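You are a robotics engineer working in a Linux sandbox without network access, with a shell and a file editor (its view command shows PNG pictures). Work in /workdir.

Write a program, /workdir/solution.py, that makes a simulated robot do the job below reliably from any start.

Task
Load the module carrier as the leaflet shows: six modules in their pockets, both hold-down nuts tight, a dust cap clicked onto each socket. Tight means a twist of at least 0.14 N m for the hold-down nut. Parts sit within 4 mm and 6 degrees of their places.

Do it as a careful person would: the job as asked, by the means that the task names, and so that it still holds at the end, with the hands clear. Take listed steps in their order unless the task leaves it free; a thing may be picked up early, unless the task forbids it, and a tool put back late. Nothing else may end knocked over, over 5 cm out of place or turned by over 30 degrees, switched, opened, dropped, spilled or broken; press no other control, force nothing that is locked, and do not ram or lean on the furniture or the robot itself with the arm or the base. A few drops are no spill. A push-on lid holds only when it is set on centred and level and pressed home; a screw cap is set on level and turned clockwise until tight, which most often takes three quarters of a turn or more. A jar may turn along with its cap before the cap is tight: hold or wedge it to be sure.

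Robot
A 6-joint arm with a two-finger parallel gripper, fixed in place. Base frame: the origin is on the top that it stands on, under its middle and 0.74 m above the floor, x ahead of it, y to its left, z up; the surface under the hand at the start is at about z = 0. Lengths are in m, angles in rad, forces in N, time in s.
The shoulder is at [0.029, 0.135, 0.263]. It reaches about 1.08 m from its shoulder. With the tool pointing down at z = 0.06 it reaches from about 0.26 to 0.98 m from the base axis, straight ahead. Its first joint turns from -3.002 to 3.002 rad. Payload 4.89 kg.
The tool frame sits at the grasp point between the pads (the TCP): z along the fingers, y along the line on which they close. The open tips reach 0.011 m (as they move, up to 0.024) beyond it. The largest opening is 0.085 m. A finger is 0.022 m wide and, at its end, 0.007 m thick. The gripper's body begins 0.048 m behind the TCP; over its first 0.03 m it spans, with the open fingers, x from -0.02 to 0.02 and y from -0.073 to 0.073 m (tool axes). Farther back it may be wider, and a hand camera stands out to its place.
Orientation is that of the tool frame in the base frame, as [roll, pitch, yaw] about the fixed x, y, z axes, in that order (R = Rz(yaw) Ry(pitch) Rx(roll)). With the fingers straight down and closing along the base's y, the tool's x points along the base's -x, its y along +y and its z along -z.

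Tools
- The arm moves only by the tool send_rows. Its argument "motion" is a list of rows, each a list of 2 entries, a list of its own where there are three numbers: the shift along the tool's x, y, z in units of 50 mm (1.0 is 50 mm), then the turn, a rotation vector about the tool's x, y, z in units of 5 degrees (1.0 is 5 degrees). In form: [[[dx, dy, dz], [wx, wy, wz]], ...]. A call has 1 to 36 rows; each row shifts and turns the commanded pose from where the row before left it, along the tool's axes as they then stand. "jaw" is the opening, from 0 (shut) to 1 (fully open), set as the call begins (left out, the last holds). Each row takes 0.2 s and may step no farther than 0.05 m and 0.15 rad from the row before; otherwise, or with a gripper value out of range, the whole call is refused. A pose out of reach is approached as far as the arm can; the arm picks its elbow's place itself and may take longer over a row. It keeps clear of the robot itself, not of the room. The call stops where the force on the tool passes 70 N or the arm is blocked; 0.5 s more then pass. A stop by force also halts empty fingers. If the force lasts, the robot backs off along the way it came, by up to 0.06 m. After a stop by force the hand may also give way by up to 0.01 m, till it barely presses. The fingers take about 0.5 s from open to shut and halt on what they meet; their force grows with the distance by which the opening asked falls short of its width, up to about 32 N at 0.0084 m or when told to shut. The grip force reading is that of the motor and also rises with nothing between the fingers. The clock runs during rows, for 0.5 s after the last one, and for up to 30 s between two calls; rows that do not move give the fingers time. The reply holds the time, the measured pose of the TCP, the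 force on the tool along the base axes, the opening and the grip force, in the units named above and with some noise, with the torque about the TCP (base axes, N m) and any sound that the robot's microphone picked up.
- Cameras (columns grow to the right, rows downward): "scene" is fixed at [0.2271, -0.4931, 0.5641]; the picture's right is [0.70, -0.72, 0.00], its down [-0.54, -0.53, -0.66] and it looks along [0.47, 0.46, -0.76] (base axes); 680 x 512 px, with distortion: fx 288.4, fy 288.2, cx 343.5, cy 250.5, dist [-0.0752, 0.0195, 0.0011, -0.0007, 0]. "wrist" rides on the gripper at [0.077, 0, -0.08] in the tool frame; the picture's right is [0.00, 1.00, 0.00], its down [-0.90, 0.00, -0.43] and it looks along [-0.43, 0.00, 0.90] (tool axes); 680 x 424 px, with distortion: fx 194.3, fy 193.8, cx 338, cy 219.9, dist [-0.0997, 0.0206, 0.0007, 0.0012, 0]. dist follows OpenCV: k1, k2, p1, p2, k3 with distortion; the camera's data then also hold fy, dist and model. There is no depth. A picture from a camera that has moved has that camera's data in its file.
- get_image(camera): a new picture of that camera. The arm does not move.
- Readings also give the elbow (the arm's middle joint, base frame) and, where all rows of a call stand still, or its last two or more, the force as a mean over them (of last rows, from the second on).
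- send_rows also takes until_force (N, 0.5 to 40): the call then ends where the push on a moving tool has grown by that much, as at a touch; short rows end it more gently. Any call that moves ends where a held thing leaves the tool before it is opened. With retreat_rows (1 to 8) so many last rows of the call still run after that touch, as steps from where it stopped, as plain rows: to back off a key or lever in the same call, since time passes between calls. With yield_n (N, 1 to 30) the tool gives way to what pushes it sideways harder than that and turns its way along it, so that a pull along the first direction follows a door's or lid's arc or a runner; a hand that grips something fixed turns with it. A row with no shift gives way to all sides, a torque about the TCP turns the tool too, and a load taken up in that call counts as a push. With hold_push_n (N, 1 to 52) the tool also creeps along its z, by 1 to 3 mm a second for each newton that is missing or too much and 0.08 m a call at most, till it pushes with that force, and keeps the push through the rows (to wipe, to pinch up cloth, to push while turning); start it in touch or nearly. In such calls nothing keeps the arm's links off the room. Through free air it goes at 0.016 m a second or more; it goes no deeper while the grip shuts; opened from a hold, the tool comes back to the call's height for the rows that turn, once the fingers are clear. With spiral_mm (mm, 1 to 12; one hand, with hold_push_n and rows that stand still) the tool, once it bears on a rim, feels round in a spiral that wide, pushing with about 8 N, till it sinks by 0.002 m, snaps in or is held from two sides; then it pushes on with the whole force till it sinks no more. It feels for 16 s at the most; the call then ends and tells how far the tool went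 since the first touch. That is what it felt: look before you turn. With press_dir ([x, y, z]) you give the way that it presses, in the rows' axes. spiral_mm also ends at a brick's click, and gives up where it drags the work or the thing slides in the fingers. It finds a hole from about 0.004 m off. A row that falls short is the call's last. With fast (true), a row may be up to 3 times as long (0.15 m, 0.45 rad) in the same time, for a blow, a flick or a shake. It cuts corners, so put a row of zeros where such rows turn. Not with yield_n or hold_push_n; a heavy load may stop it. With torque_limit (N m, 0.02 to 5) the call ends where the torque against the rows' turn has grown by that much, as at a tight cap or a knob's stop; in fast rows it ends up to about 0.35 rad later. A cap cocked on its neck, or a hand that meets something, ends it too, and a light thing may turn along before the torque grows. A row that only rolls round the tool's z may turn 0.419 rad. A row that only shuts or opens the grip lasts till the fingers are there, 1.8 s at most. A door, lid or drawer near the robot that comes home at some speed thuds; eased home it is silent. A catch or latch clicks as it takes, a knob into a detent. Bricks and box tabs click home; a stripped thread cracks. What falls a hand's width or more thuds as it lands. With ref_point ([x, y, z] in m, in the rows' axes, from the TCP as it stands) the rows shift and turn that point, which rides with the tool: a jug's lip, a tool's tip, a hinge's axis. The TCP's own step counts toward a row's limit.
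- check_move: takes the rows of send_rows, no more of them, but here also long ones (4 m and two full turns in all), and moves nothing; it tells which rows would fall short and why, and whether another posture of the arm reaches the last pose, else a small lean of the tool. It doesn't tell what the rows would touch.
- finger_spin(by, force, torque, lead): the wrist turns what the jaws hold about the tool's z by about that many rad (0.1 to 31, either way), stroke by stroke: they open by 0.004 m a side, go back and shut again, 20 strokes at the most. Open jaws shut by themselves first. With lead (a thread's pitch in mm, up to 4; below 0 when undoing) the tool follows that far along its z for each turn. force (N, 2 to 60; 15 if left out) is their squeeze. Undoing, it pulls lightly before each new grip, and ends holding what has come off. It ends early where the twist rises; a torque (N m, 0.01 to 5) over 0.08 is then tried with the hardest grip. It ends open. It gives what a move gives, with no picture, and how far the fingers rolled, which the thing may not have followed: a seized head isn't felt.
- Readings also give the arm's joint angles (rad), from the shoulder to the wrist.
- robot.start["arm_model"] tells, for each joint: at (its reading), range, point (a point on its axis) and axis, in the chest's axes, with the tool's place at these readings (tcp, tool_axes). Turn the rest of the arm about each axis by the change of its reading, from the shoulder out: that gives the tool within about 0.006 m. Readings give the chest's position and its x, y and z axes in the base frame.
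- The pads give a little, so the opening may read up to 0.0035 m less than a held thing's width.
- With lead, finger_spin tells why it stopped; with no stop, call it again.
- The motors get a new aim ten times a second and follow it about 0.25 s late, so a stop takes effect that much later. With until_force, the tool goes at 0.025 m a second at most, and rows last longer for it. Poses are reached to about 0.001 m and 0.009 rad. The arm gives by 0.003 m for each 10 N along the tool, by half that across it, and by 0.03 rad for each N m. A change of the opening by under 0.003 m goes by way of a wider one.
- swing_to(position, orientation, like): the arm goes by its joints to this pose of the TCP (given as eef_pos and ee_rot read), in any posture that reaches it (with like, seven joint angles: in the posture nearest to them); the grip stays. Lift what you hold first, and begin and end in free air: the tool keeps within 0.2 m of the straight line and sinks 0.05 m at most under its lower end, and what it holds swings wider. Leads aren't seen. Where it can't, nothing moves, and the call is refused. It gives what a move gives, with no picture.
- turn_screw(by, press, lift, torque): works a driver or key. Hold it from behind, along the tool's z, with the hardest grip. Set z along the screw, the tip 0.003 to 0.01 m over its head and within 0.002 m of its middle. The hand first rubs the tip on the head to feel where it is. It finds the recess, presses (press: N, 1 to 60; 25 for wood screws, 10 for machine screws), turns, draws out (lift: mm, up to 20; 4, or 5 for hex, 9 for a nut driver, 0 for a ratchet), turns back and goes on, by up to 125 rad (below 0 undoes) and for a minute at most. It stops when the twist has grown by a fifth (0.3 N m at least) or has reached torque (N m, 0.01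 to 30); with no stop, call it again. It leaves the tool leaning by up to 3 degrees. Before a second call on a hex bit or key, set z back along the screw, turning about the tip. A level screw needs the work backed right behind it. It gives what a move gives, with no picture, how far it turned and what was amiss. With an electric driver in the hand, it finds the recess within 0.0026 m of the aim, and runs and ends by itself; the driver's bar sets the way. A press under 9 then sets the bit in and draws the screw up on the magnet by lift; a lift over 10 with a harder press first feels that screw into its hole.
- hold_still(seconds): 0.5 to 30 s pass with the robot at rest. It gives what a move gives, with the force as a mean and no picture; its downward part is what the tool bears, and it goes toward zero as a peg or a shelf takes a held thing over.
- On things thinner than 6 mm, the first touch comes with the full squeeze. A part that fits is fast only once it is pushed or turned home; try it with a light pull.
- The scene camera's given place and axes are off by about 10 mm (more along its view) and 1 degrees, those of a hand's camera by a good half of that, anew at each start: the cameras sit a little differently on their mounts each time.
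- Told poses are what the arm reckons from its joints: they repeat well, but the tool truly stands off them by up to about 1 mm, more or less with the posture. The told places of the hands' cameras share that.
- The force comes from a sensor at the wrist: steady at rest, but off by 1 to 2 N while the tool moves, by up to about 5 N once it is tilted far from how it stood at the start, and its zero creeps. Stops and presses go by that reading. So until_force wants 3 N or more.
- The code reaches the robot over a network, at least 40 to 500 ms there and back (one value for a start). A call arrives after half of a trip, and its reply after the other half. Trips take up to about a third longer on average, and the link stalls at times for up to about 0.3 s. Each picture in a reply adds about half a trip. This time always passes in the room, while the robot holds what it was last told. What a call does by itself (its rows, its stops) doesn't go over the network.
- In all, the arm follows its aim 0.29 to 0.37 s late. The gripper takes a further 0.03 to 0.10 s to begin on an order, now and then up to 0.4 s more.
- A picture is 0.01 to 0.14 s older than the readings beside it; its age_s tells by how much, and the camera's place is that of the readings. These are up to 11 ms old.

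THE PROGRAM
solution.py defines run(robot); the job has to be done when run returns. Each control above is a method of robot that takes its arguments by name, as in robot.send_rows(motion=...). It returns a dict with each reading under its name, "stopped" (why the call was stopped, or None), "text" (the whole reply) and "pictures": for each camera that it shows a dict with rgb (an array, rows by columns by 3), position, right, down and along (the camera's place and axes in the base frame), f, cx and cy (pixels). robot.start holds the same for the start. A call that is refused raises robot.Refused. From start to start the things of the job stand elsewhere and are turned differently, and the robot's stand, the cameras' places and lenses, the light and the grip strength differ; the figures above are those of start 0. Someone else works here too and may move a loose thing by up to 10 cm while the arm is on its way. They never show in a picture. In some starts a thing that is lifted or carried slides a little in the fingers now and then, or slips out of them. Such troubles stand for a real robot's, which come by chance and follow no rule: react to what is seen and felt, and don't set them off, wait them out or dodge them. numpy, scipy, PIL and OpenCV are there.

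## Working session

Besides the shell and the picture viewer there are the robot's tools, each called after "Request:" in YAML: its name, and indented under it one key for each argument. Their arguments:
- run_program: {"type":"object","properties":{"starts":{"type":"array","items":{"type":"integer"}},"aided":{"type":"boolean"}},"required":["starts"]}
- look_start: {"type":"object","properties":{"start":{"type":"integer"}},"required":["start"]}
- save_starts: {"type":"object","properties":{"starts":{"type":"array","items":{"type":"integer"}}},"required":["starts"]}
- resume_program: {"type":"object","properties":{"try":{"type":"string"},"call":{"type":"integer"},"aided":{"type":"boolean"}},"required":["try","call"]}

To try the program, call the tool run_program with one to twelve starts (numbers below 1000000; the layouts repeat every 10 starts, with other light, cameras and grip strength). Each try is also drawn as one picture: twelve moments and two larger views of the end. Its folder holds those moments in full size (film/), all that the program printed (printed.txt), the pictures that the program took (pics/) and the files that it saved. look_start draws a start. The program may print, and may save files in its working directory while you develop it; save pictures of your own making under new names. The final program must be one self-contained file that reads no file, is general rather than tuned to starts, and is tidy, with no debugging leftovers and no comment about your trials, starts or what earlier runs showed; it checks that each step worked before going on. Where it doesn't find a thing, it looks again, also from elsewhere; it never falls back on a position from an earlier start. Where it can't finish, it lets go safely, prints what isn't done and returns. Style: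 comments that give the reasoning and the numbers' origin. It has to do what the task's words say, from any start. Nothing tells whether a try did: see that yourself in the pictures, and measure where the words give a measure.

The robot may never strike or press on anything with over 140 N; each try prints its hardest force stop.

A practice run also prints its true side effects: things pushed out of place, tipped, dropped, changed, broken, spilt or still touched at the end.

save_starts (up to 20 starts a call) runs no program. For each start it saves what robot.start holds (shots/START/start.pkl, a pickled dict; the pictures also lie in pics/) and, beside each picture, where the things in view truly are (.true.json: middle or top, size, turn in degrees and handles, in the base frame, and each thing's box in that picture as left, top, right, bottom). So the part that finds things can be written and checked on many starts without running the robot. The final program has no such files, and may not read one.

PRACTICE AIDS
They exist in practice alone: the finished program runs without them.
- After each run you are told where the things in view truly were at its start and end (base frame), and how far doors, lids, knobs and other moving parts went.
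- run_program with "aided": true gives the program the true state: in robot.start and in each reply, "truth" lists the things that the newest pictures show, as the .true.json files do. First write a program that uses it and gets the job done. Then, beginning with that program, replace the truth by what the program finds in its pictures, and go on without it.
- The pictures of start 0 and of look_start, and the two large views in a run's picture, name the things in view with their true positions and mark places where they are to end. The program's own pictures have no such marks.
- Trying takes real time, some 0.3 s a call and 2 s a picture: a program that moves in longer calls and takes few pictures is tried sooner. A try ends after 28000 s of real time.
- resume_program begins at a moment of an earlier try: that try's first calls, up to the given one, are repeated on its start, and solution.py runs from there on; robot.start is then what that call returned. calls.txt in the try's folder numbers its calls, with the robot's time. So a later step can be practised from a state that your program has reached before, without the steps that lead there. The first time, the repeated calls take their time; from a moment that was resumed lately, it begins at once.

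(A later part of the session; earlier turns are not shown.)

```bash
cd /workdir; cat src/p3_vision.py
```

```text
# ------------------------------------------------------------------ vision

class View:
    """One picture with its camera; mount_error corrects the told pose."""

    def __init__(self, picture, opening=None, mount_error=np.zeros(6)):
        axes = np.array([picture[k] for k in ("right", "down", "along")]).T
        self.told = frame(Rotation.from_matrix(axes).as_matrix(), picture["position"])
        self.focal = np.array([picture["f"], picture.get("fy", picture["f"])])
        self.centre = np.array([picture["cx"], picture["cy"]])
        self.dist = np.array(picture.get("dist", np.zeros(5)))
        self.tool = self.told @ inv(MOUNT)
        self.screens = STAND + ([] if opening is None else placed(hand_solids(opening), self.tool))
        self.correct(mount_error)
        # Most of any picture is grey table, wall or floor. Scaling that to a
        # neutral 150 takes out the camera's brightness and colour cast.
        rgb = picture["rgb"].astype(np.float32)
        sample = rgb[::4, ::4].reshape(-1, 3)
        shade = sample.mean(1)
        white = np.median(sample[shade > 0.6 * np.percentile(shade, 90)], 0)
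        self.rgb = cv2.GaussianBlur(rgb * (150 / white), (0, 0), 0.6)

    def correct(self, mount_error):
        self.pose = self.told @ nudge(mount_error)
        self.eye = self.pose[:3, 3]

    def project(self, points):
        """Pixels of points; far off the picture for those beside or behind it."""
        p = (points - self.eye) @ self.pose[:3, :3]
        depth = np.maximum(p[..., 2], 1e-6)
        x, y = np.clip(p[..., 0] / depth, -4, 4), np.clip(p[..., 1] / depth, -4, 4)
        k1, k2, p1, p2, k3 = self.dist
        r2 = x * x + y * y
        gain = 1 + r2 * (k1 + r2 * (k2 + r2 * k3))
        bent = np.stack([x * gain + 2 * p1 * x * y + p2 * (r2 + 2 * x * x),
                         y * gain + 2 * p2 * x * y + p1 * (r2 + 2 * y * y)], -1)
        return np.where((p[..., 2:] > 0.01) & (r2 < 8)[..., None],
                        bent * self.focal + self.centre, -1e3)

    def shows(self, points, screens=(), grow=1 * MM):
        pixels = self.project(points)
        inside = ((pixels > 4) & (pixels < np.array(self.rgb.shape[1::-1]) - 5)).all(-1)
        return inside & ~hidden(self.screens + list(screens), self.eye, points, grow)

    def colours(self, pixels):
        pixels = pixels.astype(np.float32)
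        return cv2.remap(self.rgb, pixels[..., 0], pixels[..., 1], cv2.INTER_LINEAR)

    def from_above(self, corner, shape, step, z, screens=()):
        """The level plane at height z as a map (x by y), and where it is seen."""
        cells = np.stack(np.indices(shape), -1) * step + corner
        points = np.dstack([cells, np.full(shape, z)])
        return self.colours(self.project(points)), self.shows(points, screens, 3 * MM)


def find_edges(view, model, pose, reach, screens=()):
    """Look for the model's edges within reach pixels of where pose puts them.

    Gives the samples that should show, the pixel found for each, the edge's
    normal in the picture, and a weight that is zero where none was found.
    """
    eye = apply(inv(pose), view.eye)
    sight = unit(eye - model.point)
    front, wall = (sight * model.face).sum(1), (sight * model.side).sum(1)
    beyond = model.point + (model.face + model.side) * 0.4 * MM
    outline = ~model.mark & (front * wall < 0) & ~hidden(model.solids, eye, beyond, upto=9)
    crease = ~model.mark & (front > 0.2) & (wall > 0.2) & (model.wall == 0)
    marked = model.mark & (front > 0.15) & np.select(
        [model.wall > 0, model.wall < 0], [wall > 0.15, wall < -0.05], True)
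    inward = np.where(outline[:, None], -model.face - model.side, -model.side)
    mix = np.where(outline[:, None], model.colour, model.mix)
    points = apply(pose, model.point)
    use = np.flatnonzero((outline | crease | marked) & view.shows(points, screens)
                         & ~hidden(model.solids, eye, model.point, -0.4 * MM))
    if not len(use):
        return use, np.zeros((0, 2)), np.zeros((0, 2)), np.zeros(0)

    pixels = view.project(points[use])

    def in_picture(direction):
        return view.project(points[use] + direction[use] @ pose[:3, :3].T * 1e-4) - pixels

    tangent = unit(in_picture(np.cross(model.face, model.side)))
    normal = tangent[:, ::-1] * (1, -1)
    normal *= np.sign((normal * in_picture(inward)).sum(1))[:, None]
    steps = np.arange(-reach - 1, reach + 1.01, 0.25)
    line = pixels[:, None] + normal[:, None] * steps[:, None]
    strip = sum(view.colours(line + tangent[:, None] * k) for k in (-1.2, 0, 1.2)) / 3
    profile = np.einsum("nkc,nc->nk", strip, mix[use])
    slope, steps = profile[:, 4:] - profile[:, :-4], steps[2:-2]
    # Which face of a crease is the brighter depends on the hand's shadow.
    slope = np.where(crease[use, None], np.abs(slope), slope)
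    best = np.argmax(slope * np.exp(-0.5 * (steps / (1.2 * reach)) ** 2), 1)
    best = np.clip(best, 2, len(steps) - 3)
    before, peak, after = (slope[np.arange(len(use)), best + k] for k in (-2, 0, 2))
    fine = 0.25 * (before - after) / np.minimum(before - 2 * peak + after, -1e-6)
    found = pixels + normal * (steps[best] + np.clip(fine, -0.5, 0.5))[:, None]
    # Grain gives slopes of about one grey level a pixel.
    clear = (peak > 2) & (peak > 0.97 * np.maximum(before, after))
    return use, found, normal, clear * np.minimum(peak / 8, 1)


# How far a pose may be from its guess: shifts and turns, in level axes that head as the thing does.
LYING = np.array([20 * MM, 20 * MM, 0.05 * MM, 0.001, 0.001, 0.3])
RESTING = np.array([20 * MM, 20 * MM, 1 * MM, 0.003, 0.003, 0.3])  # large things show the arm's own error
SLID = np.array([0.05 * MM, 0.05 * MM, 8 * MM, 0.002, 0.002, 0.002])
THREADED = np.array([0.15 * MM, 0.15 * MM, 8 * MM, 0.002, 0.002, 0.002])
FALLEN = np.array([20 * MM, 20 * MM, 5 * MM, 0.01, 0.01, 0.3])
FREE = np.array([8 * MM, 8 * MM, 8 * MM, 0.2, 0.2, 0.2])


def fit(view, model, guess, spread=LYING, screens=(), doubt=5 * MM):
    """Refine a pose on the edges. Also gives the share of them that agree."""
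    pose = guess
    axes = np.kron(np.eye(2), (inv(level(guess)) @ guess)[:3, :3])
    prior = axes.T @ np.diag(spread ** -2) @ axes
    widest = max(3, doubt * view.focal[0] / np.linalg.norm(view.eye - guess[:3, 3]))
    for reach in (widest, widest, 0.4 * widest + 1.8, 3, 2, 2):
        use, found, normal, weight = find_edges(view, model, pose, reach, screens)
        if (weight > 0).sum() < 12:
            return guess, 0.0
        local = model.point[use]
        for _ in range(4):
            points = apply(pose, local)
            pixels = view.project(points)
            miss = ((found - pixels) * normal).sum(1)
            slope = np.stack([((view.project(points + axis * 1e-5) - pixels) * normal).sum(1)
                              for axis in pose[:3, :3].T], 1) / 1e-5
            jacobian = np.c_[slope, np.cross(local, slope)]
            trust = weight / (1 + (miss / (reach / 4)) ** 2) / 0.7 ** 2
            matrix = jacobian.T @ (jacobian * trust[:, None]) + prior
            pull = jacobian.T @ (miss * trust) - prior @ offset(guess, pose)
            pose = pose @ nudge(np.linalg.solve(matrix, pull))
    return pose, float(((np.abs(miss) < 0.8) & (weight > 0)).sum() / max(len(use), 30))


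def best_fit(view, model, guesses, spread=LYING, screens=(), doubt=5 * MM):
    """A fit holds only within some 5 mm close up, so it is begun from several
    guesses, the likeliest first, until one agrees well."""
    best = guesses[0], 0.0
    for guess in guesses:
        pose, score = fit(view, model, guess, spread, screens, doubt)
        if score > best[1] + 0.02:
            best = pose, score
        if best[1] > 0.75:
            break
    return best


def calibrate(views, carrier, screens):
    """The hand camera's mount error and the carrier's pose, from views of the
    carrier with the hand turned and shifted."""
    def unpack(x):
        for view in views:
            view.correct(x[:6])
        return carrier @ flat(*x[6:])

    # The task gives the mount's error as about 6 mm and half a degree.
    spread = np.array([6 * MM] * 3 + [0.01] * 3 + [0.03, 0.03, 0.2])
    x = np.zeros(9)
    for reach in (14, 12, 10, 7, 5, 3, 2, 2):
        pose = unpack(x)
        edges = [find_edges(view, CARRIER, pose, reach, screens) for view in views]

        def misses(x):
            points = apply(unpack(x), CARRIER.point)
            miss = np.concatenate([((found - view.project(points[use])) * normal).sum(1) * weight
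                                   for view, (use, found, normal, weight) in zip(views, edges)])
            # Stray edges count less and less (Cauchy); the spread always counts in full.
            return np.r_[np.sign(miss) * np.sqrt(np.log1p((5 * miss / reach) ** 2)), 2 * x / spread]

        x = least_squares(misses, x, x_scale=spread, max_nfev=10).x
    return x[:6], unpack(x)


def correlate(view, looks, spots, yaws, step, screens=(), blur=0.6):
    """How well the looks match at each spot (x, y) and yaw: their normalised
    correlation, lessened where only a part of the thing would show."""
    points, colours, mixes = looks
    margin = np.hypot(points[:, 0], points[:, 1]).max() + 2 * step
    corner = spots.min(0) - margin
    shape = tuple(np.ceil((spots.max(0) + margin - corner) / step).astype(int))
    heights, layer = np.unique(points[:, 2].round(4), return_inverse=True)
    maps = []
    for z in heights:
        rgb, seen = view.from_above(corner, shape, step, z, screens)
        smooth = cv2.GaussianBlur(np.minimum(rgb, 190) @ mixes, (0, 0), blur)
        maps.append(np.dstack([smooth, (smooth ** 2).sum(-1), np.ones(shape)]) * seen[..., None])
    maps = np.array(maps, np.float32).reshape(-1, 5)
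    wanted = colours @ mixes
    sums = np.c_[wanted, (wanted ** 2).sum(1), np.ones(len(points))].astype(np.float32).T
    base = np.round((spots - corner) / step).astype(int) @ (shape[1], 1)
    scores = np.zeros((len(spots), len(yaws)))
    for k, yaw in enumerate(yaws):
        cells = np.round(apply(flat(0, 0, yaw), points)[:, :2] / step).astype(int)
        index = cells @ (shape[1], 1) + layer * shape[0] * shape[1]
        s = sums @ maps.take(base[:, None] + index, 0)  # sums of products, looks by map
        count = np.maximum(s[:, 4, 4], 1)
        mean_map, mean_looks = s[:, 4, :3] / count[:, None], s[:, :3, 4] / count[:, None]
        both = np.trace(s[:, :3, :3], axis1=1, axis2=2) / count - (mean_map * mean_looks).sum(1)
        # The small floors keep plain areas from matching by their grain.
        var_map = s[:, 4, 3] / count - (mean_map ** 2).sum(1) + 100
        var_looks = s[:, 3, 4] / count - (mean_looks ** 2).sum(1) + 0.005
        scores[:, k] = both / np.sqrt(var_map * var_looks) * np.sqrt(count / len(points))
    return scores


def grid(centre, half, step):
    n = round(half / step)
    return np.array(list(itertools.product(range(-n, n + 1), repeat=2))) * step + centre


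def best_match(views, looks, spots, yaws, step, screens=()):
    """The pose at which the looks match best over all views, and its score."""
    scores = sum(np.maximum(correlate(view, looks, spots, yaws, step, screens), 0) ** 3
                 for view in views)
    i, k = np.unravel_index(scores.argmax(), scores.shape)
    return flat(*spots[i], yaws[k]), scores[i, k] ** (1 / 3)


def find_near(views, looks, guess, screens=()):
    yaws = yaw_of(guess) + np.arange(-6, 7) * 1.5 * DEG
    return best_match(views, looks, grid(guess[:2, 3], 0.04, 0.005), yaws, 0.005, screens)


def find_large(views, looks, centre, radius, yaws=np.arange(48) * 7.5 * DEG, screens=()):
    """Search a disc of the table for the carrier or the leaflet."""
    spots = grid(centre, radius, 0.02)
    spots = spots[(np.linalg.norm(spots - centre, axis=1) < radius)
                  & (np.linalg.norm(spots, axis=1) > 0.25)]
    pose, _ = best_match(views, looks, spots, yaws, 0.02, screens)
    return find_near(views, looks, pose, screens)


def find_modules(view, centre, half, rise, screens):
    """Rough poses of what may be modules, face up within half of centre, at the height rise."""
    step = 4 * MM
    n = round(half / step)
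    corner = np.array(centre) - n * step
    rgb, seen = view.from_above(corner, (2 * n + 1, 2 * n + 1), step, rise + 12 * MM, screens)
    # Only spots with fine detail all round them are worth a closer test.
    shade = rgb @ GREY.astype(np.float32)
    detail = np.abs(shade - cv2.GaussianBlur(shade, (0, 0), 2.5)) > 0.04 * shade + 1
    busy = cv2.blur((detail & seen).astype(np.float32), (15, 15)) > 0.3
    spots = np.argwhere(busy[::2, ::2]) * 2 * step + corner
    if not len(spots):
        return []
    looks = MODULE_LOOKS[0] + rise * EZ, *MODULE_LOOKS[1:]
    yaws = np.arange(36) * 10 * DEG
    scores = correlate(view, looks, spots, yaws, step, screens, 1.0)
    found = []
    while scores.max() > 0.42 and len(found) < 12:
        i, k = np.unravel_index(scores.argmax(), scores.shape)
        scores[np.linalg.norm(spots - spots[i], axis=1) < 0.05] = 0
        found.append(best_match([view], looks, grid(spots[i], 8 * MM, 2 * MM),
                                yaws[k] + np.arange(-4, 5) * 2.5 * DEG, 2 * MM, screens))
    return [level(pose, rise) for pose, score in found if score > 0.42]


def coloured(rgb, model):
    """Where a picture has the strong red of a cap or the yellow of a nut."""
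    r, g, b = np.moveaxis(rgb, -1, 0)
    if model is CAP:
        return (r - g > 0.27 * r + 6) & (g - b < 0.15 * r + 2)
    return (g - b > 0.28 * r + 6) & (g > 0.7 * r) & (g < 1.05 * r)


def find_coloured(view, model, centre, half, rise, screens):
    """Rough poses of caps or nuts, by colour and size."""
    step = 2 * MM
    n = round(half / step)
    corner = np.array(centre) - n * step
    rgb, seen = view.from_above(corner, (2 * n + 1, 2 * n + 1), step, rise + 9 * MM, screens)
    _, labels = cv2.connectedComponents((coloured(rgb, model) & seen).astype(np.uint8))
    footprint = 4 * model.solids[0].half[0] * model.solids[0].half[1]
    found = []
    for label in np.flatnonzero(np.bincount(labels.ravel()) * step ** 2 > 0.4 * footprint)[1:]:
        cells = np.argwhere(labels == label) * step + corner
        sizes, axes = np.linalg.eigh(np.cov(cells.T))
        if sizes[1] < 0.035 ** 2:
            found.append(flat(*cells.mean(0), np.arctan2(axes[1, 1], axes[0, 1]), rise))
    return found


def candidates(view, model, centre, half, rise, screens):
    if model is MODULE:
        return find_modules(view, centre, half, rise, screens)
    return find_coloured(view, model, centre, half, rise, screens)
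```

```bash
cd /workdir; cat src/p4_arm.py src/p5_grips.py
```

```text
# --------------------------------------------------------------------- arm

# Link lengths, from the arm_model that the robot tells.
SHOULDER = np.array([0.06, 0, 0.263])
UPPER_ARM, FOREARM, WRIST_SIDE, WRIST_LINK, HAND_LENGTH = 0.425, 0.392, 0.134, 0.1, 0.242
FULL_OPENING = 0.085
APPROACH = shift(0, 0, -0.07)  # from so far back a part fills the middle of the picture
STILL = [[0, 0, 0], [0, 0, 0]]


def stance(pose):
    """A tool pose as (first joint, radius, height, wrist pitch, swing, roll).

    Straight lines in these terms sweep round the base and never take the
    last joint through its dead zone.
    """
    x, _, z, tcp = pose[:3].T
    wrist = tcp - HAND_LENGTH * z - SHOULDER
    first = np.arctan2(wrist[1], wrist[0]) - np.arcsin(min(WRIST_SIDE / np.hypot(*wrist[:2]), 1))
    out = np.array([np.cos(first), np.sin(first), 0])
    side = np.cross(EZ, out)
    link = unit(np.cross(z, side))
    return np.array([first, (tcp - SHOULDER) @ out, tcp[2], np.arctan2(-link[2], link @ out),
                     np.arccos(z @ side), np.arctan2(-x @ np.cross(z, link), -x @ link)])


class Postures:
    """The arm at a list of stances: tool poses, joint angles and link balls."""

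    def __init__(self, stances):
        first, radius, height, pitch, swing, roll = np.array(stances).T[..., None]
        out = np.cos(first) * EX + np.sin(first) * EY
        side = np.cross(EZ, out)
        link = out * np.cos(pitch) - EZ * np.sin(pitch)
        z = np.cross(side, link) * np.sin(swing) + side * np.cos(swing)
        x = -link * np.cos(roll) - np.cross(z, link) * np.sin(roll)
        tcp = (SHOULDER * (1, 1, 0) + out * radius + EZ * height
               + side * (WRIST_SIDE + HAND_LENGTH * np.cos(swing)))
        self.tools = np.tile(np.eye(4), (len(tcp), 1, 1))
        self.tools[:, :3] = np.stack([x, np.cross(z, x), z, tcp], -1)

        wrist = tcp - HAND_LENGTH * z
        end = wrist - WRIST_LINK * link - WRIST_SIDE * side
        ahead, up = ((end - SHOULDER) * out).sum(1, keepdims=True), end[:, 2:] - SHOULDER[2]
        bend = np.arccos(np.clip((ahead ** 2 + up ** 2 - UPPER_ARM ** 2 - FOREARM ** 2)
                                 / (2 * UPPER_ARM * FOREARM), -1, 1))
        lean = np.arctan2(ahead, up) - np.arctan2(FOREARM * np.sin(bend),
                                                  UPPER_ARM + FOREARM * np.cos(bend))
        elbow = SHOULDER + UPPER_ARM * (out * np.sin(lean) + EZ * np.cos(lean))
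        self.joints = np.hstack([first, lean, bend, lean + bend - pitch, swing, roll])

        def tube(a, b, radius, count):
            return [np.c_[a + (b - a) * s, np.full(len(tcp), radius)]
                    for s in np.linspace(0, 1, count)]

        self.inner = np.stack(tube(SHOULDER + 0 * side, SHOULDER + 0.14 * side, 0.062, 3)
                              + tube(SHOULDER + 0.138 * side, elbow + 0.138 * side, 0.058, 8), 1)
        self.fore = np.stack(tube(elbow, elbow, 0.062, 1) + tube(elbow, end, 0.042, 9), 1)
        self.outer = np.stack(tube(end, end + WRIST_SIDE * side, 0.045, 3)
                              + tube(wrist - 0.015 * z, wrist + 0.1 * z, 0.045, 3), 1)


# Joint limits, drawn in from the told ranges: the upper arm leans back no
# farther than the stand reaches, the elbow stays off full stretch, and it
# folds only so far that the wrist clears the upper arm (found by check_move).
JOINTS_LOW = np.array([-2.9, -0.3, 0.22, -1.05, 0.35, -3.02])
JOINTS_HIGH = np.array([2.9, 1.9, 2.785, 4.65, 2.8, 3.02])
# The loaded carrier is the highest of the low things; travel stays above it.
LOW_THINGS = Solid((-2000, -2000, -100), (2000, 2000, 52))
TABLE = Solid((-2000, -2000, -100), (2000, 2000, 0))
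TRAVEL_MARGINS = np.array([12, 10, 8, 5, 3]) * MM  # the room asked for, try by try
GUARDED = 30 * MM  # nearer than this to the robot's body, its own guard is asked too


def hand_balls(opening, load=()):
    """Balls (x, y, z, radius) in the tool frame that cover palm, camera,
    fingers and the points of a load."""
    w, tip = opening / 2 / MM, tip_reach(opening) / MM
    balls = [(0, 0, -72, 28), (0, 0, -108, 39), (85, 0, -92, 25), (50, 0, -118, 15),
             (-55, 0, -115, 25)]
    for s in (1, -1):
        balls += [(x, s * (w + 3.7), tip - 3.7 - back, 3.7)
                  for x in (-7.3, 0, 7.3) for back in (0, 8, 16, 24, 32)]
        balls += [(0, s * (w + 8), tip - 14, 7), (0, s * (w + 8), tip - 26, 7),
                  (0, s * (w + 12), tip - 48, 16), (0, s * (44 + w / 4), -64, 18)]
    return np.array([*(np.array(balls) * MM), *((*point, 0) for point in load)])


def gaps(stances, balls, tall, low):
    """Room to spare at each stance, below zero where there is none. Gives three
    tables: for the joints, for the robot's own body, and for each other solid."""
    arm = Postures(stances)
    centres = balls[:, :3] @ arm.tools[:, :3, :3].transpose(0, 2, 1) + arm.tools[:, None, :3, 3]
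    hand = np.dstack([centres, np.tile(balls[:, 3], (len(centres), 1))])
    moving = np.hstack([hand, arm.outer, arm.fore])
    links = np.hstack([arm.inner, arm.fore])

    def gap(solid, these):
        return (solid.distance(these[..., :3]) - these[..., 3]).min(1)

    between = (np.linalg.norm(hand[:, :, None, :3] - links[:, None, :, :3], axis=-1)
               - hand[:, :, None, 3] - links[:, None, :, 3])
    body = [between.min((1, 2)) - 12 * MM, gap(POLE, links)] + [gap(s, moving) for s in STAND]
    # Tall things are known only to a centimetre or so.
    others = [gap(s, moving) - 15 * MM for s in tall] + [gap(s, hand) for s in low]
    joints = np.minimum(arm.joints - JOINTS_LOW, JOINTS_HIGH - arm.joints)
    return joints, np.array(body).T, np.array(others).T


def fits(poses, balls, tall, low):
    joints, body, others = gaps([stance(pose) for pose in poses], balls, tall, low)
    return joints.min() > 0 and body.min() > 3 * MM and others.min() > 0.4 * MM


def find_way(start, goal, back, clear):
    """Stances from start to goal with clear legs between them, or None.

    The search (A*) sets out from start, or from the stance back behind it. It
    changes one term at a time, to its value at either end or to a handy one;
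    needless corners are then left out.
    """
    handy = [[(start[0] + goal[0]) / 2], [start[1] + 0.04, start[1] + 0.09, 0.3, 0.42, 0.56, 0.72],
             [0.1, 0.13, 0.17, 0.24, 0.33], [0], [np.pi / 2], []]
    weights = np.array([0.6, 1, 2, 0.25, 0.25, 0.1])  # about the hand's path for a unit of each
    queue, seen = [(0, 0, [start]), (1, 0.1, [start, back])], set()
    while queue and len(seen) < 300:
        _, cost, way = heapq.heappop(queue)
        here = way[-1]
        if here in seen or (len(way) > 1 and not clear(way[-2], here)):
            continue
        seen.add(here)
        if clear(here, goal):
            way.append(goal)
            for k in range(len(way) - 2, 0, -1):
                if clear(way[k - 1], way[k + 1]):
                    del way[k]
            return way
        for k in range(6):
            for value in [start[k], goal[k]] + handy[k]:
                there = (*here[:k], value, *here[k + 1:])
                spent = cost + weights[k] * abs(value - here[k]) + 0.02
                left = np.abs(np.subtract(there, goal)) @ weights
                heapq.heappush(queue, (spent + left, spent, way + [there]))
    return None


def strides(a, b):
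    """Lengths and angles of the steps from poses a to poses b."""
    cosines = ((a[..., :3, :3] * b[..., :3, :3]).sum((-1, -2)) - 1) / 2
    return np.linalg.norm((b - a)[..., :3, 3], axis=-1), np.arccos(np.clip(cosines, -1, 1))


def stepped(way, step=0.036, angle=0.13):
    """Stances along a way, a row apart. Each corner comes twice, so that the
    lagging arm does not cut it."""
    stances = [way[0]]
    for a, b in zip(way, way[1:]):
        tools = Postures(np.linspace(a, b, 21)).tools
        lengths, angles = strides(tools[:-1], tools[1:])
        count = int(np.ceil(20 * max(lengths.max() / step, angles.max() / angle) - 1e-3))
        stances += [*np.linspace(a, b, count + 1)[1:], b]
    return np.array(stances)


class Arm:
    """Turns poses into rows and keeps the newest readings."""

    def __init__(self, robot):
        self.robot = robot
        self.clicked = False
        self.read(robot.start)

    def read(self, reply):
        self.tool = frame(Rotation.from_euler("xyz", reply["ee_rot"]).as_matrix(), reply["eef_pos"])
        self.opening = float(np.clip(reply["opening"], 0, FULL_OPENING))
        self.clicked |= any(word in str(reply.get("heard")) for word in ("snap", "click"))
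        return reply

    def call(self, control, **arguments):
        try:
            return getattr(self.robot, control)(**arguments)
        except self.robot.Refused as refusal:
            raise Trouble(f"{control} was refused: {refusal}") from refusal

    def rows(self, poses):
        steps = [offset(a, b) for a, b in zip([self.tool, *poses], poses)]
        return [[(s[:3] / 0.05).tolist(), (s[3:] / (5 * DEG)).tolist()] for s in steps]

    def send(self, rows, opening=None, **options):
        if opening is not None:
            options["jaw"] = min(opening / FULL_OPENING, 1.0)
        for first in range(0, len(rows), 36):
            reply = self.read(self.call("send_rows", motion=rows[first:first + 36], **options))
            if reply["stopped"]:
                break
        return reply

    def line(self, goal, step, start=None):
        """Poses on the straight way to goal."""
        start = self.tool if start is None else start
        whole = offset(start, goal)
        count = int(max(np.linalg.norm(whole[:3]) / step, np.linalg.norm(whole[3:]) / 0.08)) + 1
        return [start @ nudge(whole * (k + 1) / count) for k in range(count)]

    def near(self, goal, length, angle):
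        miss = offset(self.tool, goal)
        return np.linalg.norm(miss[:3]) < length and np.linalg.norm(miss[3:]) < angle

    def follow(self, poses, opening=None):
        """A free move; the still rows let the arm settle before the next picture."""
        reply = self.send(self.rows(poses) + [STILL] * 2, opening)
        if reply["stopped"] or not self.near(poses[-1], 6 * MM, 0.04):
            raise Trouble(f"a move ended early ({reply['stopped']})")

    def move(self, goal, step=0.025):
        self.follow(self.line(goal, step))

    def rise(self, height, step=0.015):
        self.move(shift(0, 0, height) @ self.tool, step)

    def feel(self, goal, force):
        """Go slowly toward goal until something pushes back; tells if it did."""
        return bool(self.send(self.rows(self.line(goal, 4 * MM)), until_force=force)["stopped"])

    def jaws(self, opening):
        self.send([STILL], opening)

    def allows(self, stances):
        """Whether the robot's own guard against meeting itself lets a way pass."""
        picks = np.unique(np.linspace(1, len(stances) - 1, 36).round().astype(int))
        poses = Postures(stances[picks]).tools
        return "would fall short" not in self.call("check_move", motion=self.rows(poses))

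    def reaches(self, pose, balls):
        """Close to the robot's body its guard has the last word on a pose."""
        goal = stance(pose)
        if gaps([goal], balls, [], [TABLE])[1].min() > GUARDED:
            return True
        start = stance(self.tool)
        middle = [np.array([c[0], 0.55, 0.25, 0, np.pi / 2, c[5]]) for c in (start, goal)]
        return self.allows(stepped([start, *middle, stance(pose @ shift(0, 0, -0.1)), goal]))

    def travel(self, goal, tall, low, load=(), opening=None):
        """Go to a pose by a short way that is clear."""
        balls = np.vstack([hand_balls(self.opening, load), hand_balls(opening or self.opening)])
        ends = np.array([self.tool, goal])
        low = [s for s in low if s.distance(ends[:, :3, 3]).min() < 0.2] + [TABLE, LOW_THINGS]
        start, finish, back = (tuple(stance(pose)) for pose in (*ends, self.tool @ APPROACH))
        end_joints, *tables = gaps([start, finish], balls, tall, low)
        end_gaps, refused = np.hstack(tables), set()

        def clear(margin, a, b):
            # No gap may be tighter than the margin or than at the ends. Only near the
            # ends, where the things are freshly seen, may the way run low.
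            stances = stepped([a, b], 0.018)
            joints, *tables = gaps(stances, balls, tall, low)
            lengths, angles = strides(Postures(stances).tools[:, None], ends)
            need = np.tile(end_gaps.min(0), (len(stances), 1))
            need[:, -1] = (end_gaps[:, -1] + np.maximum(lengths + 0.08 * angles - 0.1, 0)).min(1)
            return ((a, b) not in refused
                    and (np.hstack(tables) > np.minimum(need, margin) - 1 * MM).all()
                    and (joints > np.minimum(end_joints.min(0), 0) - 0.01).all())

        for margin in TRAVEL_MARGINS:
            way = find_way(start, finish, back, functools.partial(clear, margin))
            if way is None:
                continue
            stances = stepped(way)
            tight = [leg for leg in zip(way, way[1:]) if gaps(stepped(leg), balls, [], low)[1].min() < GUARDED]
            if not tight or self.allows(stances):
                return self.follow(Postures(stances[1:]).tools, opening)
            refused.update(tight)
        raise Trouble("no clear way to the next pose")

# ------------------------------------------------------------------- grips

DOWN = turn(EX * np.pi)
FINGER_PLAY = 12 * MM  # the jaws open this much wider than the part
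UPRIGHT = 31 * DEG  # a part goes into its place only in a grip that leans less
LEANS = np.array([0, 8, -8, 15, -15, 22, -22, 30, -30, 38, 45, 52, 60]) * DEG


class Grip:
    """A pinch on two opposite faces of a part; tool is the hand in the part's frame.

    The hand may lean about the line on which it closes (above zero: camera
    on top). The fingers' lowest corner stays at the height floor, and moves
    from the side of the face to its middle as the lean nears 45 degrees.
    """

    def __init__(self, middle, floor, heading, width, lean, cost):
        corner = np.copysign(11 * MM, -lean)
        self.tool = (flat(*middle, heading, floor) @ shift(corner * np.cos(2 * lean), 0, 0) @ DOWN
                     @ turn(EY * lean) @ shift(-corner, 0, -tip_reach(width)))
        self.width, self.lean = width, lean
        self.opening = min(width + FINGER_PLAY, FULL_OPENING)
        self.cost = cost + abs(lean) / (10 * DEG) * (1 if lean > 0 else 1.2)
        self.pinch = np.abs(self.tool[:3, 1]) > 0.99  # the part's axis along which the pads close


def grips(middle, floor, faces):
    return [Grip(middle, floor * MM, heading * DEG, width * MM, lean, cost)
            for heading, width, cost in faces for lean in LEANS]


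def all_round(width, cost):
    return [(heading, width, cost) for heading in range(0, 360, 30)]


# A module is held by its socket, with the tips above the components: best by
# the socket's ends, with the camera over the board. A cap is held by its ends
# or sides, and a nut by its hub, above the flange.
GRIPS = {
    MODULE: grips(SOCKET[:2, 3], 17.5, [(-90, 46, 0), (90, 46, 3), (0, 16, 3.5), (180, 16, 4)]),
    CAP: grips((0, 0), 1.5, [(90, 51.6, 0), (-90, 51.6, 0), (0, 21.6, 1.5), (180, 21.6, 1.5)]),
    NUT: grips((0, 0), 6.5, all_round(27, 0))}
# Rougher pinches are enough to drag a part into reach: askew on the socket or
# the cap, across the module's board, or on its coil.
DRAGS = {
    MODULE: (grips((26 * MM, -19 * MM), 1.5, [(0, 73, 0), (180, 73, 0)])
             + grips(SOCKET[:2, 3], 17.5, all_round(49, 1))
             + grips((-26 * MM, -26 * MM), 11.8, all_round(19, 4))),
    CAP: grips((0, 0), 1.5, all_round(56, 0)),
    NUT: grips((0, 0), 1.5, all_round(48, 0))}
# Turns about the upright that leave a part the same.
SAME = {MODULE: [np.eye(4)], CAP: [np.eye(4), turn(EZ * np.pi)],
        NUT: [turn(EZ * k * 30 * DEG) for k in range(12)]}
```

```bash
cd /workdir; cat src/p6_scene.py src/p7_plan.py
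```

```text
# ----------------------------------------------------------- what is where

FOUND = 0.42  # true things agree on half of their edges or more, false ones on under a third


class Part:
    """A part at a pose; a fallen one does not lie flat and face up on the table."""

    def __init__(self, model, pose, fallen=False):
        self.model, self.pose, self.fallen = model, pose, fallen
        self.middle = apply(pose, 11 * MM * EZ)


class Place:
    """Where a part belongs. seat is its pose there in the carrier's frame, or
    for a cap in that of the module under it; mouth is how far above the seat
    the part first meets the rim."""

    def __init__(self, name, model, seat, mouth, under=None):
        self.name, self.model, self.seat, self.mouth, self.under = name, model, seat, mouth, under
        self.filled = self.fastened = self.done = False

    def pose(self, carrier):
        return (self.under.pose(carrier) if self.under else carrier) @ self.seat


def round_about(pose, length):
    """A pose and its neighbours on the table, as guesses for a fit."""
    return [shift(x * length, y * length, 0) @ pose for x, y in
            ((0, 0), (1, 0), (-1, 0), (0, 1), (0, -1), (1, 1), (-1, -1), (1, -1), (-1, 1))]


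def in_line(view, a, b):
    """How far part b's middle is from the line of sight through that of a."""
    return np.linalg.norm(np.cross(unit(a.middle - view.eye), b.middle - view.eye))


class Scene:
    """Finds the things of the job and keeps track of them."""

    def __init__(self, arm):
        self.arm = arm
        self.mount_error = np.zeros(6)
        self.carrier = None
        self.leaflet = []
        # Until the leaflet is found it could stand anywhere, 0.265 m high.
        self.tall = [Solid((-2000, -2000, 0), (2000, 2000, 265))]
        self.places, self.loose = [], []
        self.table = []  # spots that are known to be on the table
        self.drops = []  # (model, spot) where a part left the fingers

    def loaded(self, but=None):
        return [Part(place.model, place.pose(self.carrier))
                for place in self.places if place.filled and place is not but]

    def screens(self, but=None):
        return self.leaflet + [solid for part in self.loaded(but)
                               for solid in placed(part.model.solids, part.pose)]

    def low(self, near=None, but=None):
        """Solids of the carrier and the parts; loose ones with 2 mm to spare."""
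        if self.carrier is None:
            return []
        solids = placed(CARRIER.solids, self.carrier)
        for parts, grow in ((self.loaded(), 0), (self.loose, 2)):
            solids += [solid for part in parts if part is not but
                       for solid in placed(part.model.solids, part.pose, grow)]
        return [s for s in solids if near is None or s.distance(near[:3, 3]) < 0.2]

    def picture(self):
        view = View(self.arm.call("get_image", camera="wrist")["pictures"]["wrist"],
                    self.arm.opening, self.mount_error)
        self.arm.tool = view.tool  # moves then start from the very pose that was measured from
        return view

    def overview(self):
        return View(self.arm.call("get_image", camera="scene")["pictures"]["scene"])

    def look_at(self, spot, distance, roll=None):
        """A picture of a spot (x, y) from a clear pose, with the wrist rolled about so."""
        roll = stance(self.arm.tool)[5] if roll is None else roll
        balls, aim = hand_balls(FULL_OPENING), np.r_[spot, 0.01]
        options = []
        for lean, heading in itertools.product((0, 20, 40, 55, -20), range(0, 360, 20)):
            pose = (flat(*spot, heading * DEG, 0.01) @ DOWN @ turn(EY * lean * DEG)
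                    @ shift(0, 0, -distance))
            options.append((abs(lean) / 15 + abs(stance(pose)[5] - roll), pose))
        for _, pose in sorted(options, key=lambda option: option[0]):
            if (fits([pose], balls, self.tall, [LOW_THINGS])
                    and not hidden(STAND + self.leaflet, apply(pose, MOUNT[:3, 3]), aim)
                    and self.arm.reaches(pose, balls)):
                self.arm.travel(pose, self.tall, self.low(), opening=FULL_OPENING)
                return self.picture()
        raise Trouble("no clear pose to look from")

    # Getting the bearings

    def find_carrier(self):
        """The first, rough find. Gives the pictures that were used."""
        arm = self.arm
        arm.rise(max(0, 0.31 - arm.tool[2, 3]), 0.025)
        home = stance(arm.tool)
        for sweep, roll in ((0, 0), (0.4, 1.5), (-0.4, -1.5), (0, 2.8)):
            if roll:
                arm.travel(Postures([np.r_[home[0] + sweep, home[1:5], roll]]).tools[0], self.tall, [])
            views = [self.overview(), self.picture()]
            guess, _ = find_large(views, carrier_looks(), (0.15, 0), 0.85)
            try:
                views.append(self.look_at(guess[:2, 3], 0.3))
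            except Trouble:
                continue
            guess, _ = find_near(views[-1:], carrier_looks(), guess)
            pose, score = best_fit(views[-1], CARRIER, round_about(guess, 6 * MM), FREE)
            if score > FOUND:
                self.carrier = level(pose)
                return views
        raise Trouble("the carrier was not found")

    def find_leaflet(self, views):
        """The leaflet stands near the carrier; look round until two searches agree."""
        roll, before = stance(self.arm.tool)[5], None
        for turns in (1, 0.5, 1.5, 0.25):
            views.append(self.look_at(self.carrier[:2, 3], 0.3, wrap(roll + turns * np.pi)))
            pose, score = find_large(views, LEAFLET_LOOKS, self.carrier[:2, 3], 0.55)
            if score > 0.55 or (score > 0.3 and before is not None and apart(before, pose) < 0.04):
                return pose
            before = pose
        raise Trouble("the leaflet was not found")

    def stand_leaflet(self, pose):
        self.leaflet = placed(LEAFLET_SOLIDS, pose)
        self.tall = self.leaflet + [WALL.at(pose)]

    def calibrate(self):
        """Four views of the carrier, a quarter turn apart, show how the camera really sits.
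        They are taken over its two ends in turn: from one spot, a turned camera
        could not be told from a turned carrier."""
        for _ in range(3):
            views = [self.look_at(apply(self.carrier, EX * x)[:2], 0.16, roll)
                     for x, roll in ((0.06, -2.3), (-0.06, -0.8), (0.06, 0.8), (-0.06, 2.3))]
            steps = [offset(self.carrier, find_near([view], carrier_looks(), self.carrier)[0])
                     for view in views]
            self.mount_error, carrier = calibrate(views, self.carrier @ nudge(np.mean(steps, 0)),
                                                  self.leaflet)
            checks = [fit(view, CARRIER, carrier, RESTING, self.leaflet) for view in views]
            if (all(score > 0.6 and apart(pose, carrier) < 1.5 * MM for pose, score in checks)
                    and np.linalg.norm(self.mount_error[3:]) < 2.5 * DEG):
                self.carrier = carrier
                return views
            # Most likely the carrier was moved between the pictures.
            self.mount_error = np.zeros(6)
            self.carrier, _ = find_large(views[-1:], carrier_looks(), self.carrier[:2, 3], 0.15)
        raise Trouble("the hand camera could not be calibrated")

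    def get_bearings(self):
        views = self.find_carrier()
        leaflet = self.find_leaflet(views)
        self.stand_leaflet(leaflet)
        views = views[2:] + self.calibrate()
        for view in views:
            view.correct(self.mount_error)
        closer, score = find_near(views, LEAFLET_LOOKS, leaflet)
        self.stand_leaflet(closer if score > 0.35 else leaflet)

        # The leaflet fills the far row first, or the left one as seen by its reader.
        if np.cos(yaw_of(self.carrier) - yaw_of(leaflet) - 45 * DEG) < 0:
            self.carrier = self.carrier @ turn(EZ * np.pi)
        pockets = [Place(f"module {k + 1}", MODULE, pose, CARRIER_TOP - POCKET_FLOOR)
                   for k, pose in enumerate(POCKETS)]
        studs = [Place(f"nut {k + 1}", NUT, stud @ shift(0, 0, NUT_START), STUD_TOP - CARRIER_TOP - NUT_START)
                 for k, stud in enumerate(STUDS)]
        sockets = [Place(f"cap {k + 1}", CAP, CAP_SEAT, 8 * MM, pocket) for k, pocket in enumerate(pockets)]
        self.places = pockets + studs + sockets
        self.table = list(apply(self.carrier, CARRIER.hull)[:, :2])
        for view in views[-4:]:
            self.notice(view, self.carrier[:2, 3], 0.45)

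    # Loose parts

    def measure(self, view, model, guess):
        """(score, part) for a part that lies flat on the table near the guess."""
        pose, score = best_fit(view, model, round_about(guess, 4 * MM)[:5], screens=self.leaflet)
        return score, Part(model, shift(*pose[:2, 3], 0) if model is NUT else level(pose))

    def measure_fallen(self, view, model, guess):
        """The same for a part that lies on something, or on its side or back.
        With more freedom any fit is better, so the score is marked down."""
        guesses = []
        if model is MODULE:
            guesses = [guess @ turn(np.array(tilt) * 10 * DEG) for tilt in (0 * EX, EX, -EX, EY, -EY)]
        for rest in RESTS[model] if model is not MODULE else ():
            headings = 1 if rest % 180 == 0 else 2 if model is CAP else 12
            for yaw in np.arange(headings) * 2 * np.pi / headings:
                pose = guess @ turn(EZ * yaw) @ turn(EX * rest * DEG) @ shift(0, 0, -9 * MM)
                guesses.append(shift(0, 0, guess[2, 3] - model.lowest(pose)) @ pose)
        pose, score = max((fit(view, model, pose, FREE if model is MODULE else FALLEN, self.leaflet)
                           for pose in guesses), key=lambda found: found[1])
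        if model.lowest(pose) < -6 * MM:
            score = 0
        return score - 0.1, Part(model, pose, fallen=True)

    def detect(self, view, centre, half):
        found = []
        for model in (MODULE, NUT, CAP):
            loaded = [part for part in self.loaded() if part.model is model]
            screens = self.leaflet + [solid for part in loaded for solid in placed(model.solids, part.pose)]
            known = [part.pose for part in self.loose if part.model is model and not part.fallen
                     and np.abs(part.middle[:2] - centre).max() < half]
            options = [self.measure(view, model, guess)
                       for guess in known + candidates(view, model, centre, half, 0, screens)]
            for kind, spot in self.drops:
                if kind is model and np.linalg.norm(np.r_[spot, 0] - view.eye) < 0.35:
                    options += [self.measure_fallen(view, model, guess) for rise in (0, 20 * MM)
                                for guess in candidates(view, model, spot, 0.16, rise, screens)]
            for score, part in sorted(options, key=lambda option: -option[0]):
                if (score > FOUND and all(np.linalg.norm(part.middle - other.middle) > 8 * MM for other in loaded)
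                        and all(in_line(view, part, other) > 0.4 * model.radius
                                for other in found if other.model is model)):
                    upright = tilt_of(part.pose) < 3 * DEG and part.pose[2, 3] < 4 * MM
                    found.append(self.measure(view, model, level(part.pose))[1]
                                 if part.fallen and upright else part)
        return found

    def plain(self, view, spots):
        """Which spots (x, y) the view shows near and steeply enough to find a part there."""
        points = np.c_[np.reshape(spots, (-1, 2)), np.full(np.size(spots) // 2, 0.01)]
        corners = points[:, None] + np.c_[grid((0, 0), 0.035, 0.035), np.zeros(9)]
        distance = np.linalg.norm(points - view.eye, axis=1)
        return view.shows(corners, self.leaflet).all(1) & (distance < min(0.5, 1.7 * view.eye[2]))

    def notice(self, view, centre, half):
        """Bring the list of loose parts up to date with a hand picture."""
        fresh = [part for part in self.detect(view, centre, half + 0.05)
                 if np.linalg.norm(part.middle - view.eye) < 0.6]
        self.table += [part.middle[:2] for part in fresh]

        def outdated(old):
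            return (any(apart(old.pose, new.pose) < old.model.radius for new in fresh if new.model is old.model)
                    or (np.abs(old.middle[:2] - centre).max() < half and self.plain(view, old.middle[:2])[0]))

        self.loose = fresh + [old for old in self.loose if not outdated(old)]

    def lacking(self, model):
        """Whether fewer such parts are known than are still needed."""
        return (sum(part.model is model for part in self.loose)
                < sum(place.model is model and not place.filled for place in self.places))

    def survey(self, models):
        """Look where the scene camera hints at parts, then at the rest of the
        table round the carrier, until all such parts are known."""
        if not any(map(self.lacking, models)):
            return
        middle = self.carrier[:2, 3]
        hints = [part.middle[:2] for part in self.detect(self.overview(), middle, 0.75)
                 if part.model in models and all(apart(part.pose, other.pose) > 0.04 for other in self.loose)]
        cells = sorted(grid(middle, 0.66, 0.06), key=lambda cell: np.linalg.norm(cell - middle))
        cells = [cell for cell in cells if np.linalg.norm(cell - middle) < 0.66 and all(
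            solid.distance(np.r_[cell, 0.05]) > 0.02 for solid in STAND + self.tall)]
        spots = np.array(hints + cells)
        while any(map(self.lacking, models)) and len(spots):
            # The hand stays within 0.45 m of the carrier, well off the side walls.
            aim = middle + (spots[0] - middle) * min(1, 0.45 / (np.linalg.norm(spots[0] - middle) + MM))
            spots = spots[1:]
            try:
                view = self.look_at(aim, 0.22)
            except Trouble:
                continue
            self.notice(view, aim, 0.4)
            spots = spots[~self.plain(view, spots)]

    # The carrier and what is on it

    def track_carrier(self, view, screens=()):
        """The carrier is loose, so it is measured anew for each part, and
        searched for within the 10 cm by which someone may have moved it."""
        pose, score = best_fit(view, CARRIER, round_about(self.carrier, 6 * MM), RESTING,
                               self.screens() + list(screens))
        if score < 0.65:
            screens = self.leaflet + list(screens)
            looks = carrier_looks(sum(part.model is MODULE for part in self.loaded()))
            guess, _ = find_large([view], looks, self.carrier[:2, 3], 0.12,
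                                  yaw_of(self.carrier) + np.arange(-6, 7) * 7.5 * DEG, screens)
            pose, score = best_fit(view, CARRIER, round_about(guess, 6 * MM), RESTING, screens)
        if score < 0.55:
            raise Trouble("the carrier does not show")
        self.carrier = pose

    def seated(self, view, place, screens=()):
        """The pose of the part in its place, or None if it does not show there
        within the task's 4 mm and 6 degrees. A nut may be anywhere on its thread."""
        seat = place.pose(self.carrier)
        model, spread, guesses = place.model, LYING, round_about(seat, 2 * MM)[:5]
        if model is MODULE:
            model, spread = SEATED, RESTING
        if model is NUT:
            spread, guesses = THREADED, [shift(0, 0, z * MM) @ seat for z in (0, -4, 4, -8)]
        pose, score = best_fit(view, model, guesses, spread, self.screens(but=place) + list(screens), 3 * MM)
        miss = offset(seat, pose) * (1, 1, 0.4 if model is NUT else 1, 1, 1, 1)
        if score > 0.5 and np.linalg.norm(miss[:3]) < 4 * MM and np.linalg.norm(miss[3:]) < 6 * DEG:
            return pose
        return None

    def aim(self, view, place, screens=()):
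        """The pose of a place, measured in this picture."""
        self.track_carrier(view, screens)
        if place.under:
            pose = self.seated(view, place.under, screens)
            if pose is None:
                raise Trouble(f"{place.under.name} does not show in its pocket")
            place.under.seat = inv(self.carrier) @ pose
        pose = place.pose(self.carrier)
        return level(pose, pose[2, 3])


# ------------------------------------------------ choosing a part and a grip

CARRY_HEIGHT = 0.066  # just clear of the loaded carrier, so that a slip is a short fall

# What to do next with a part that the hand grips at the pose tool. "put": into its
# place, turned by goal; "park", "drag" and "tip": let go with the hand at goal.
Plan = collections.namedtuple("Plan", "action part grip tool goal")


def cheapest(options):
    return [option[1:] for option in sorted(options, key=lambda option: option[0])]


def awkward(spots):
    """How far spots (x, y) are from the middle of the arm's reach."""
    return np.abs(np.linalg.norm(spots - SHOULDER[:2], axis=-1) - 0.58)


class Planner:
    def __init__(self, arm, scene):
        self.arm, self.scene = arm, scene
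        self.tried = collections.Counter()  # how often each grip was used for the present place

    def clear(self, poses, grip, low):
        """Whether the open hand fits at the poses; the first is the one that it works at."""
        balls = hand_balls(grip.opening)
        return fits(poses, balls, self.scene.tall, low + [TABLE]) and self.arm.reaches(poses[0], balls)

    def can_take(self, part, grip, tool, but=None):
        poses = [tool @ shift(0, 0, -back) for back in (0, 0.015, 0.04, 0.07)]
        own = placed(part.model.solids, part.pose, -2 if part.fallen else 0)
        return self.clear(poses, grip, self.scene.low(part.pose, but or part) + own)

    def can_put(self, tool, grip, bottom, but=None):
        poses = [shift(0, 0, rise) @ tool for rise in (0, 0.015, CARRY_HEIGHT - bottom)]
        return self.clear(poses + [tool @ APPROACH], grip, self.scene.low(tool, but))

    def bias(self, grip, pose):
        """A grip that did not get the step done gives way to others, and the one
        that the hand already stands over is kept unless another is clearly better."""
        return 2 * self.tried[grip] - 1.5 * self.arm.near(pose @ grip.tool @ APPROACH, 0.02, 0.2)

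    def endings(self, place):
        """(cost, grip, turn) for the ways to put a part in its place, best first.
        The camera sees most when it stands over the carrier."""
        seat, found = place.pose(self.scene.carrier), []
        for grip in GRIPS[place.model]:
            if abs(grip.lean) < UPRIGHT:
                tools = [(seat @ same @ grip.tool, same) for same in SAME[place.model]]
                options = [(grip.cost + 20 * apart(tool @ MOUNT, self.scene.carrier)
                            + 0.1 * abs(stance(tool)[5]), grip, same) for tool, same in tools]
                found += sorted(options, key=lambda option: option[0])[:4]
        return sorted(found, key=lambda option: option[0])

    def free_poses(self, part):
        """Level poses at clear spots of the table within easy reach, the nearest first."""
        scene = self.scene
        outline = cv2.convexHull(np.float32(scene.table))
        spots = grid(scene.carrier[:2, 3], 0.6, 0.02)
        spots = spots[awkward(spots) < 0.24]
        for solid in scene.low(but=part) + scene.tall + STAND:
            spots = spots[solid.distance(np.c_[spots, np.full(len(spots), 0.01)]) > part.model.radius + 0.02]
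        spots = [spot for spot in spots if cv2.pointPolygonTest(outline, tuple(spot), True) > -0.01]
        spots.sort(key=lambda spot: np.linalg.norm(spot - part.middle[:2]))
        picked = []
        for spot in spots:
            if len(picked) < 10 and all(np.linalg.norm(spot - other) > 0.05 for other in picked):
                picked.append(spot)
        return [flat(*spot, yaw_of(part.pose) + k * 30 * DEG)
                for spot in picked for k in (0, 1, -1, 2, -2, 3, -3, 4, -4, 5, -5, 6)]

    def parking(self, part, grip, next_grips):
        """A pose on the table at which the part can go from this grip to one of the next."""
        for goal in self.free_poses(part):
            if self.can_put(goal @ grip.tool, grip, 0, part) and any(
                    self.can_take(Part(part.model, goal), other, goal @ other.tool, part)
                    for other in next_grips):
                return goal
        return None

    def proper(self, parts, place):
        """A part goes straight to its place if one grip suits both ends, and
        else by way of the table."""
        seat = place.pose(self.scene.carrier)
        endings = self.endings(place)

        @functools.cache
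        def can_end(k):
            _, grip, same = endings[k]
            return self.can_put(seat @ same @ grip.tool, grip, seat[2, 3])

        can_take = functools.cache(lambda part, grip: self.can_take(part, grip, part.pose @ grip.tool))
        options = []
        for part in parts:
            costs = {grip: apart(part.pose, seat) + self.bias(grip, part.pose) for grip in GRIPS[part.model]}
            options += [(costs[grip] + cost, part, grip, k) for k, (cost, grip, _) in enumerate(endings)]
            options += [(costs[grip] + endings[0][0] + 8 + grip.cost, part, grip, None) for grip in costs]
        for part, grip, k in cheapest(options):
            if k is not None:
                if can_end(k) and can_take(part, grip):
                    return Plan("put", part, grip, part.pose @ grip.tool, endings[k][2])
            elif can_take(part, grip):
                good = itertools.islice(filter(can_end, range(len(endings))), 4)
                goal = self.parking(part, grip, [endings[k][1] for k in good])
                if goal is not None:
                    return Plan("park", part, grip, part.pose @ grip.tool, goal @ grip.tool)
        return None

    def dragging(self, part):
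        """Slide a part over the table toward the middle of the arm's reach."""
        scene = self.scene
        others = scene.low(part.pose, part)
        points = apply(part.pose, part.model.hull)

        def room(step):
            return min(solid.distance(points + step).min() for solid in others + scene.tall + STAND)

        steps = [flat(0, 0, k * 15 * DEG)[:3, 0] * length for length in (0.07, 0.035) for k in range(24)]
        steps = [step for step in steps if awkward(part.middle[:2] + step[:2]) < awkward(part.middle[:2]) - 0.015
                 and min(room(step * share) for share in (0.25, 0.5, 0.75, 1)) > min(room(0), 2 * MM) - MM]
        steps.sort(key=lambda step: awkward(part.middle[:2] + step[:2]))
        options = [(grip.cost + self.bias(grip, part.pose), grip) for grip in DRAGS[part.model]]
        for grip, in cheapest(options):
            tool = part.pose @ grip.tool
            if steps and self.can_take(part, grip, tool):
                for step in steps:
                    goal = shift(*step) @ tool
                    if self.clear([goal, shift(*step / 2) @ tool, goal @ APPROACH], grip, others):
                        return Plan("drag", part, grip, tool, goal)
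        return None

    def tipping(self, part):
        """Take a fallen cap or nut to a free spot, and tip it toward upright by up
        to a quarter turn, as much as the hand can; it then drops onto its base."""
        model, tilt = part.model, tilt_of(part.pose)
        # Among the components the fingers can come down only to the carrier's top.
        on_carrier = CARRIER.solids[0].at(self.scene.carrier).distance(part.middle * (1, 1, 0)) < 0
        base = flat(*part.middle[:2], yaw_of(part.pose), max(model.lowest(part.pose), on_carrier * CARRIER_TOP))
        if tilt < 45 * DEG:
            choices, tips = GRIPS[model], (0,)
        else:
            width = 2 * model.solids[0].half[0] / MM + 4
            choices, tips = grips((0, 0), 1.5, [(90, width, 0), (-90, width, 0)]), (90, 75, 60)
        spots = self.free_poses(part)
        for tip in tips:
            for grip, in cheapest([(grip.cost + self.bias(grip, base), grip) for grip in choices]):
                hand = turn(-EX * tip * DEG) @ grip.tool
                if hand[2, 2] > -0.45 or not self.can_take(part, grip, base @ grip.tool):
                    continue
                balls = hand_balls(grip.opening, apply(inv(base @ grip.tool) @ part.pose, model.hull))
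                height = 4 * MM - (apply(hand, balls[:, :3])[:, 2] - balls[:, 3]).min()
                for spot in spots:
                    goal = shift(0, 0, height) @ spot @ hand
                    if self.can_put(goal, grip, 0.02, part):
                        return Plan("tip", part, grip, base @ grip.tool, goal)
        return None

    def plan(self, place):
        """The next thing to do for a place. Fallen parts go first: they may be in the way."""
        parts = [part for part in self.scene.loose if part.model is place.model]
        if not parts:
            raise Trouble(f"no {place.model.name} was found")
        fallen = [part for part in parts if part.fallen]
        lying = [part for part in parts if not part.fallen]
        attempts = itertools.chain(
            (self.proper([part], place) if part.model is MODULE else self.tipping(part) for part in fallen),
            (self.proper(group, place) for group in [lying]), map(self.dragging, lying))
        for plan in attempts:
            if plan:
                return plan
        raise Trouble(f"no {place.model.name} can be gripped")
```

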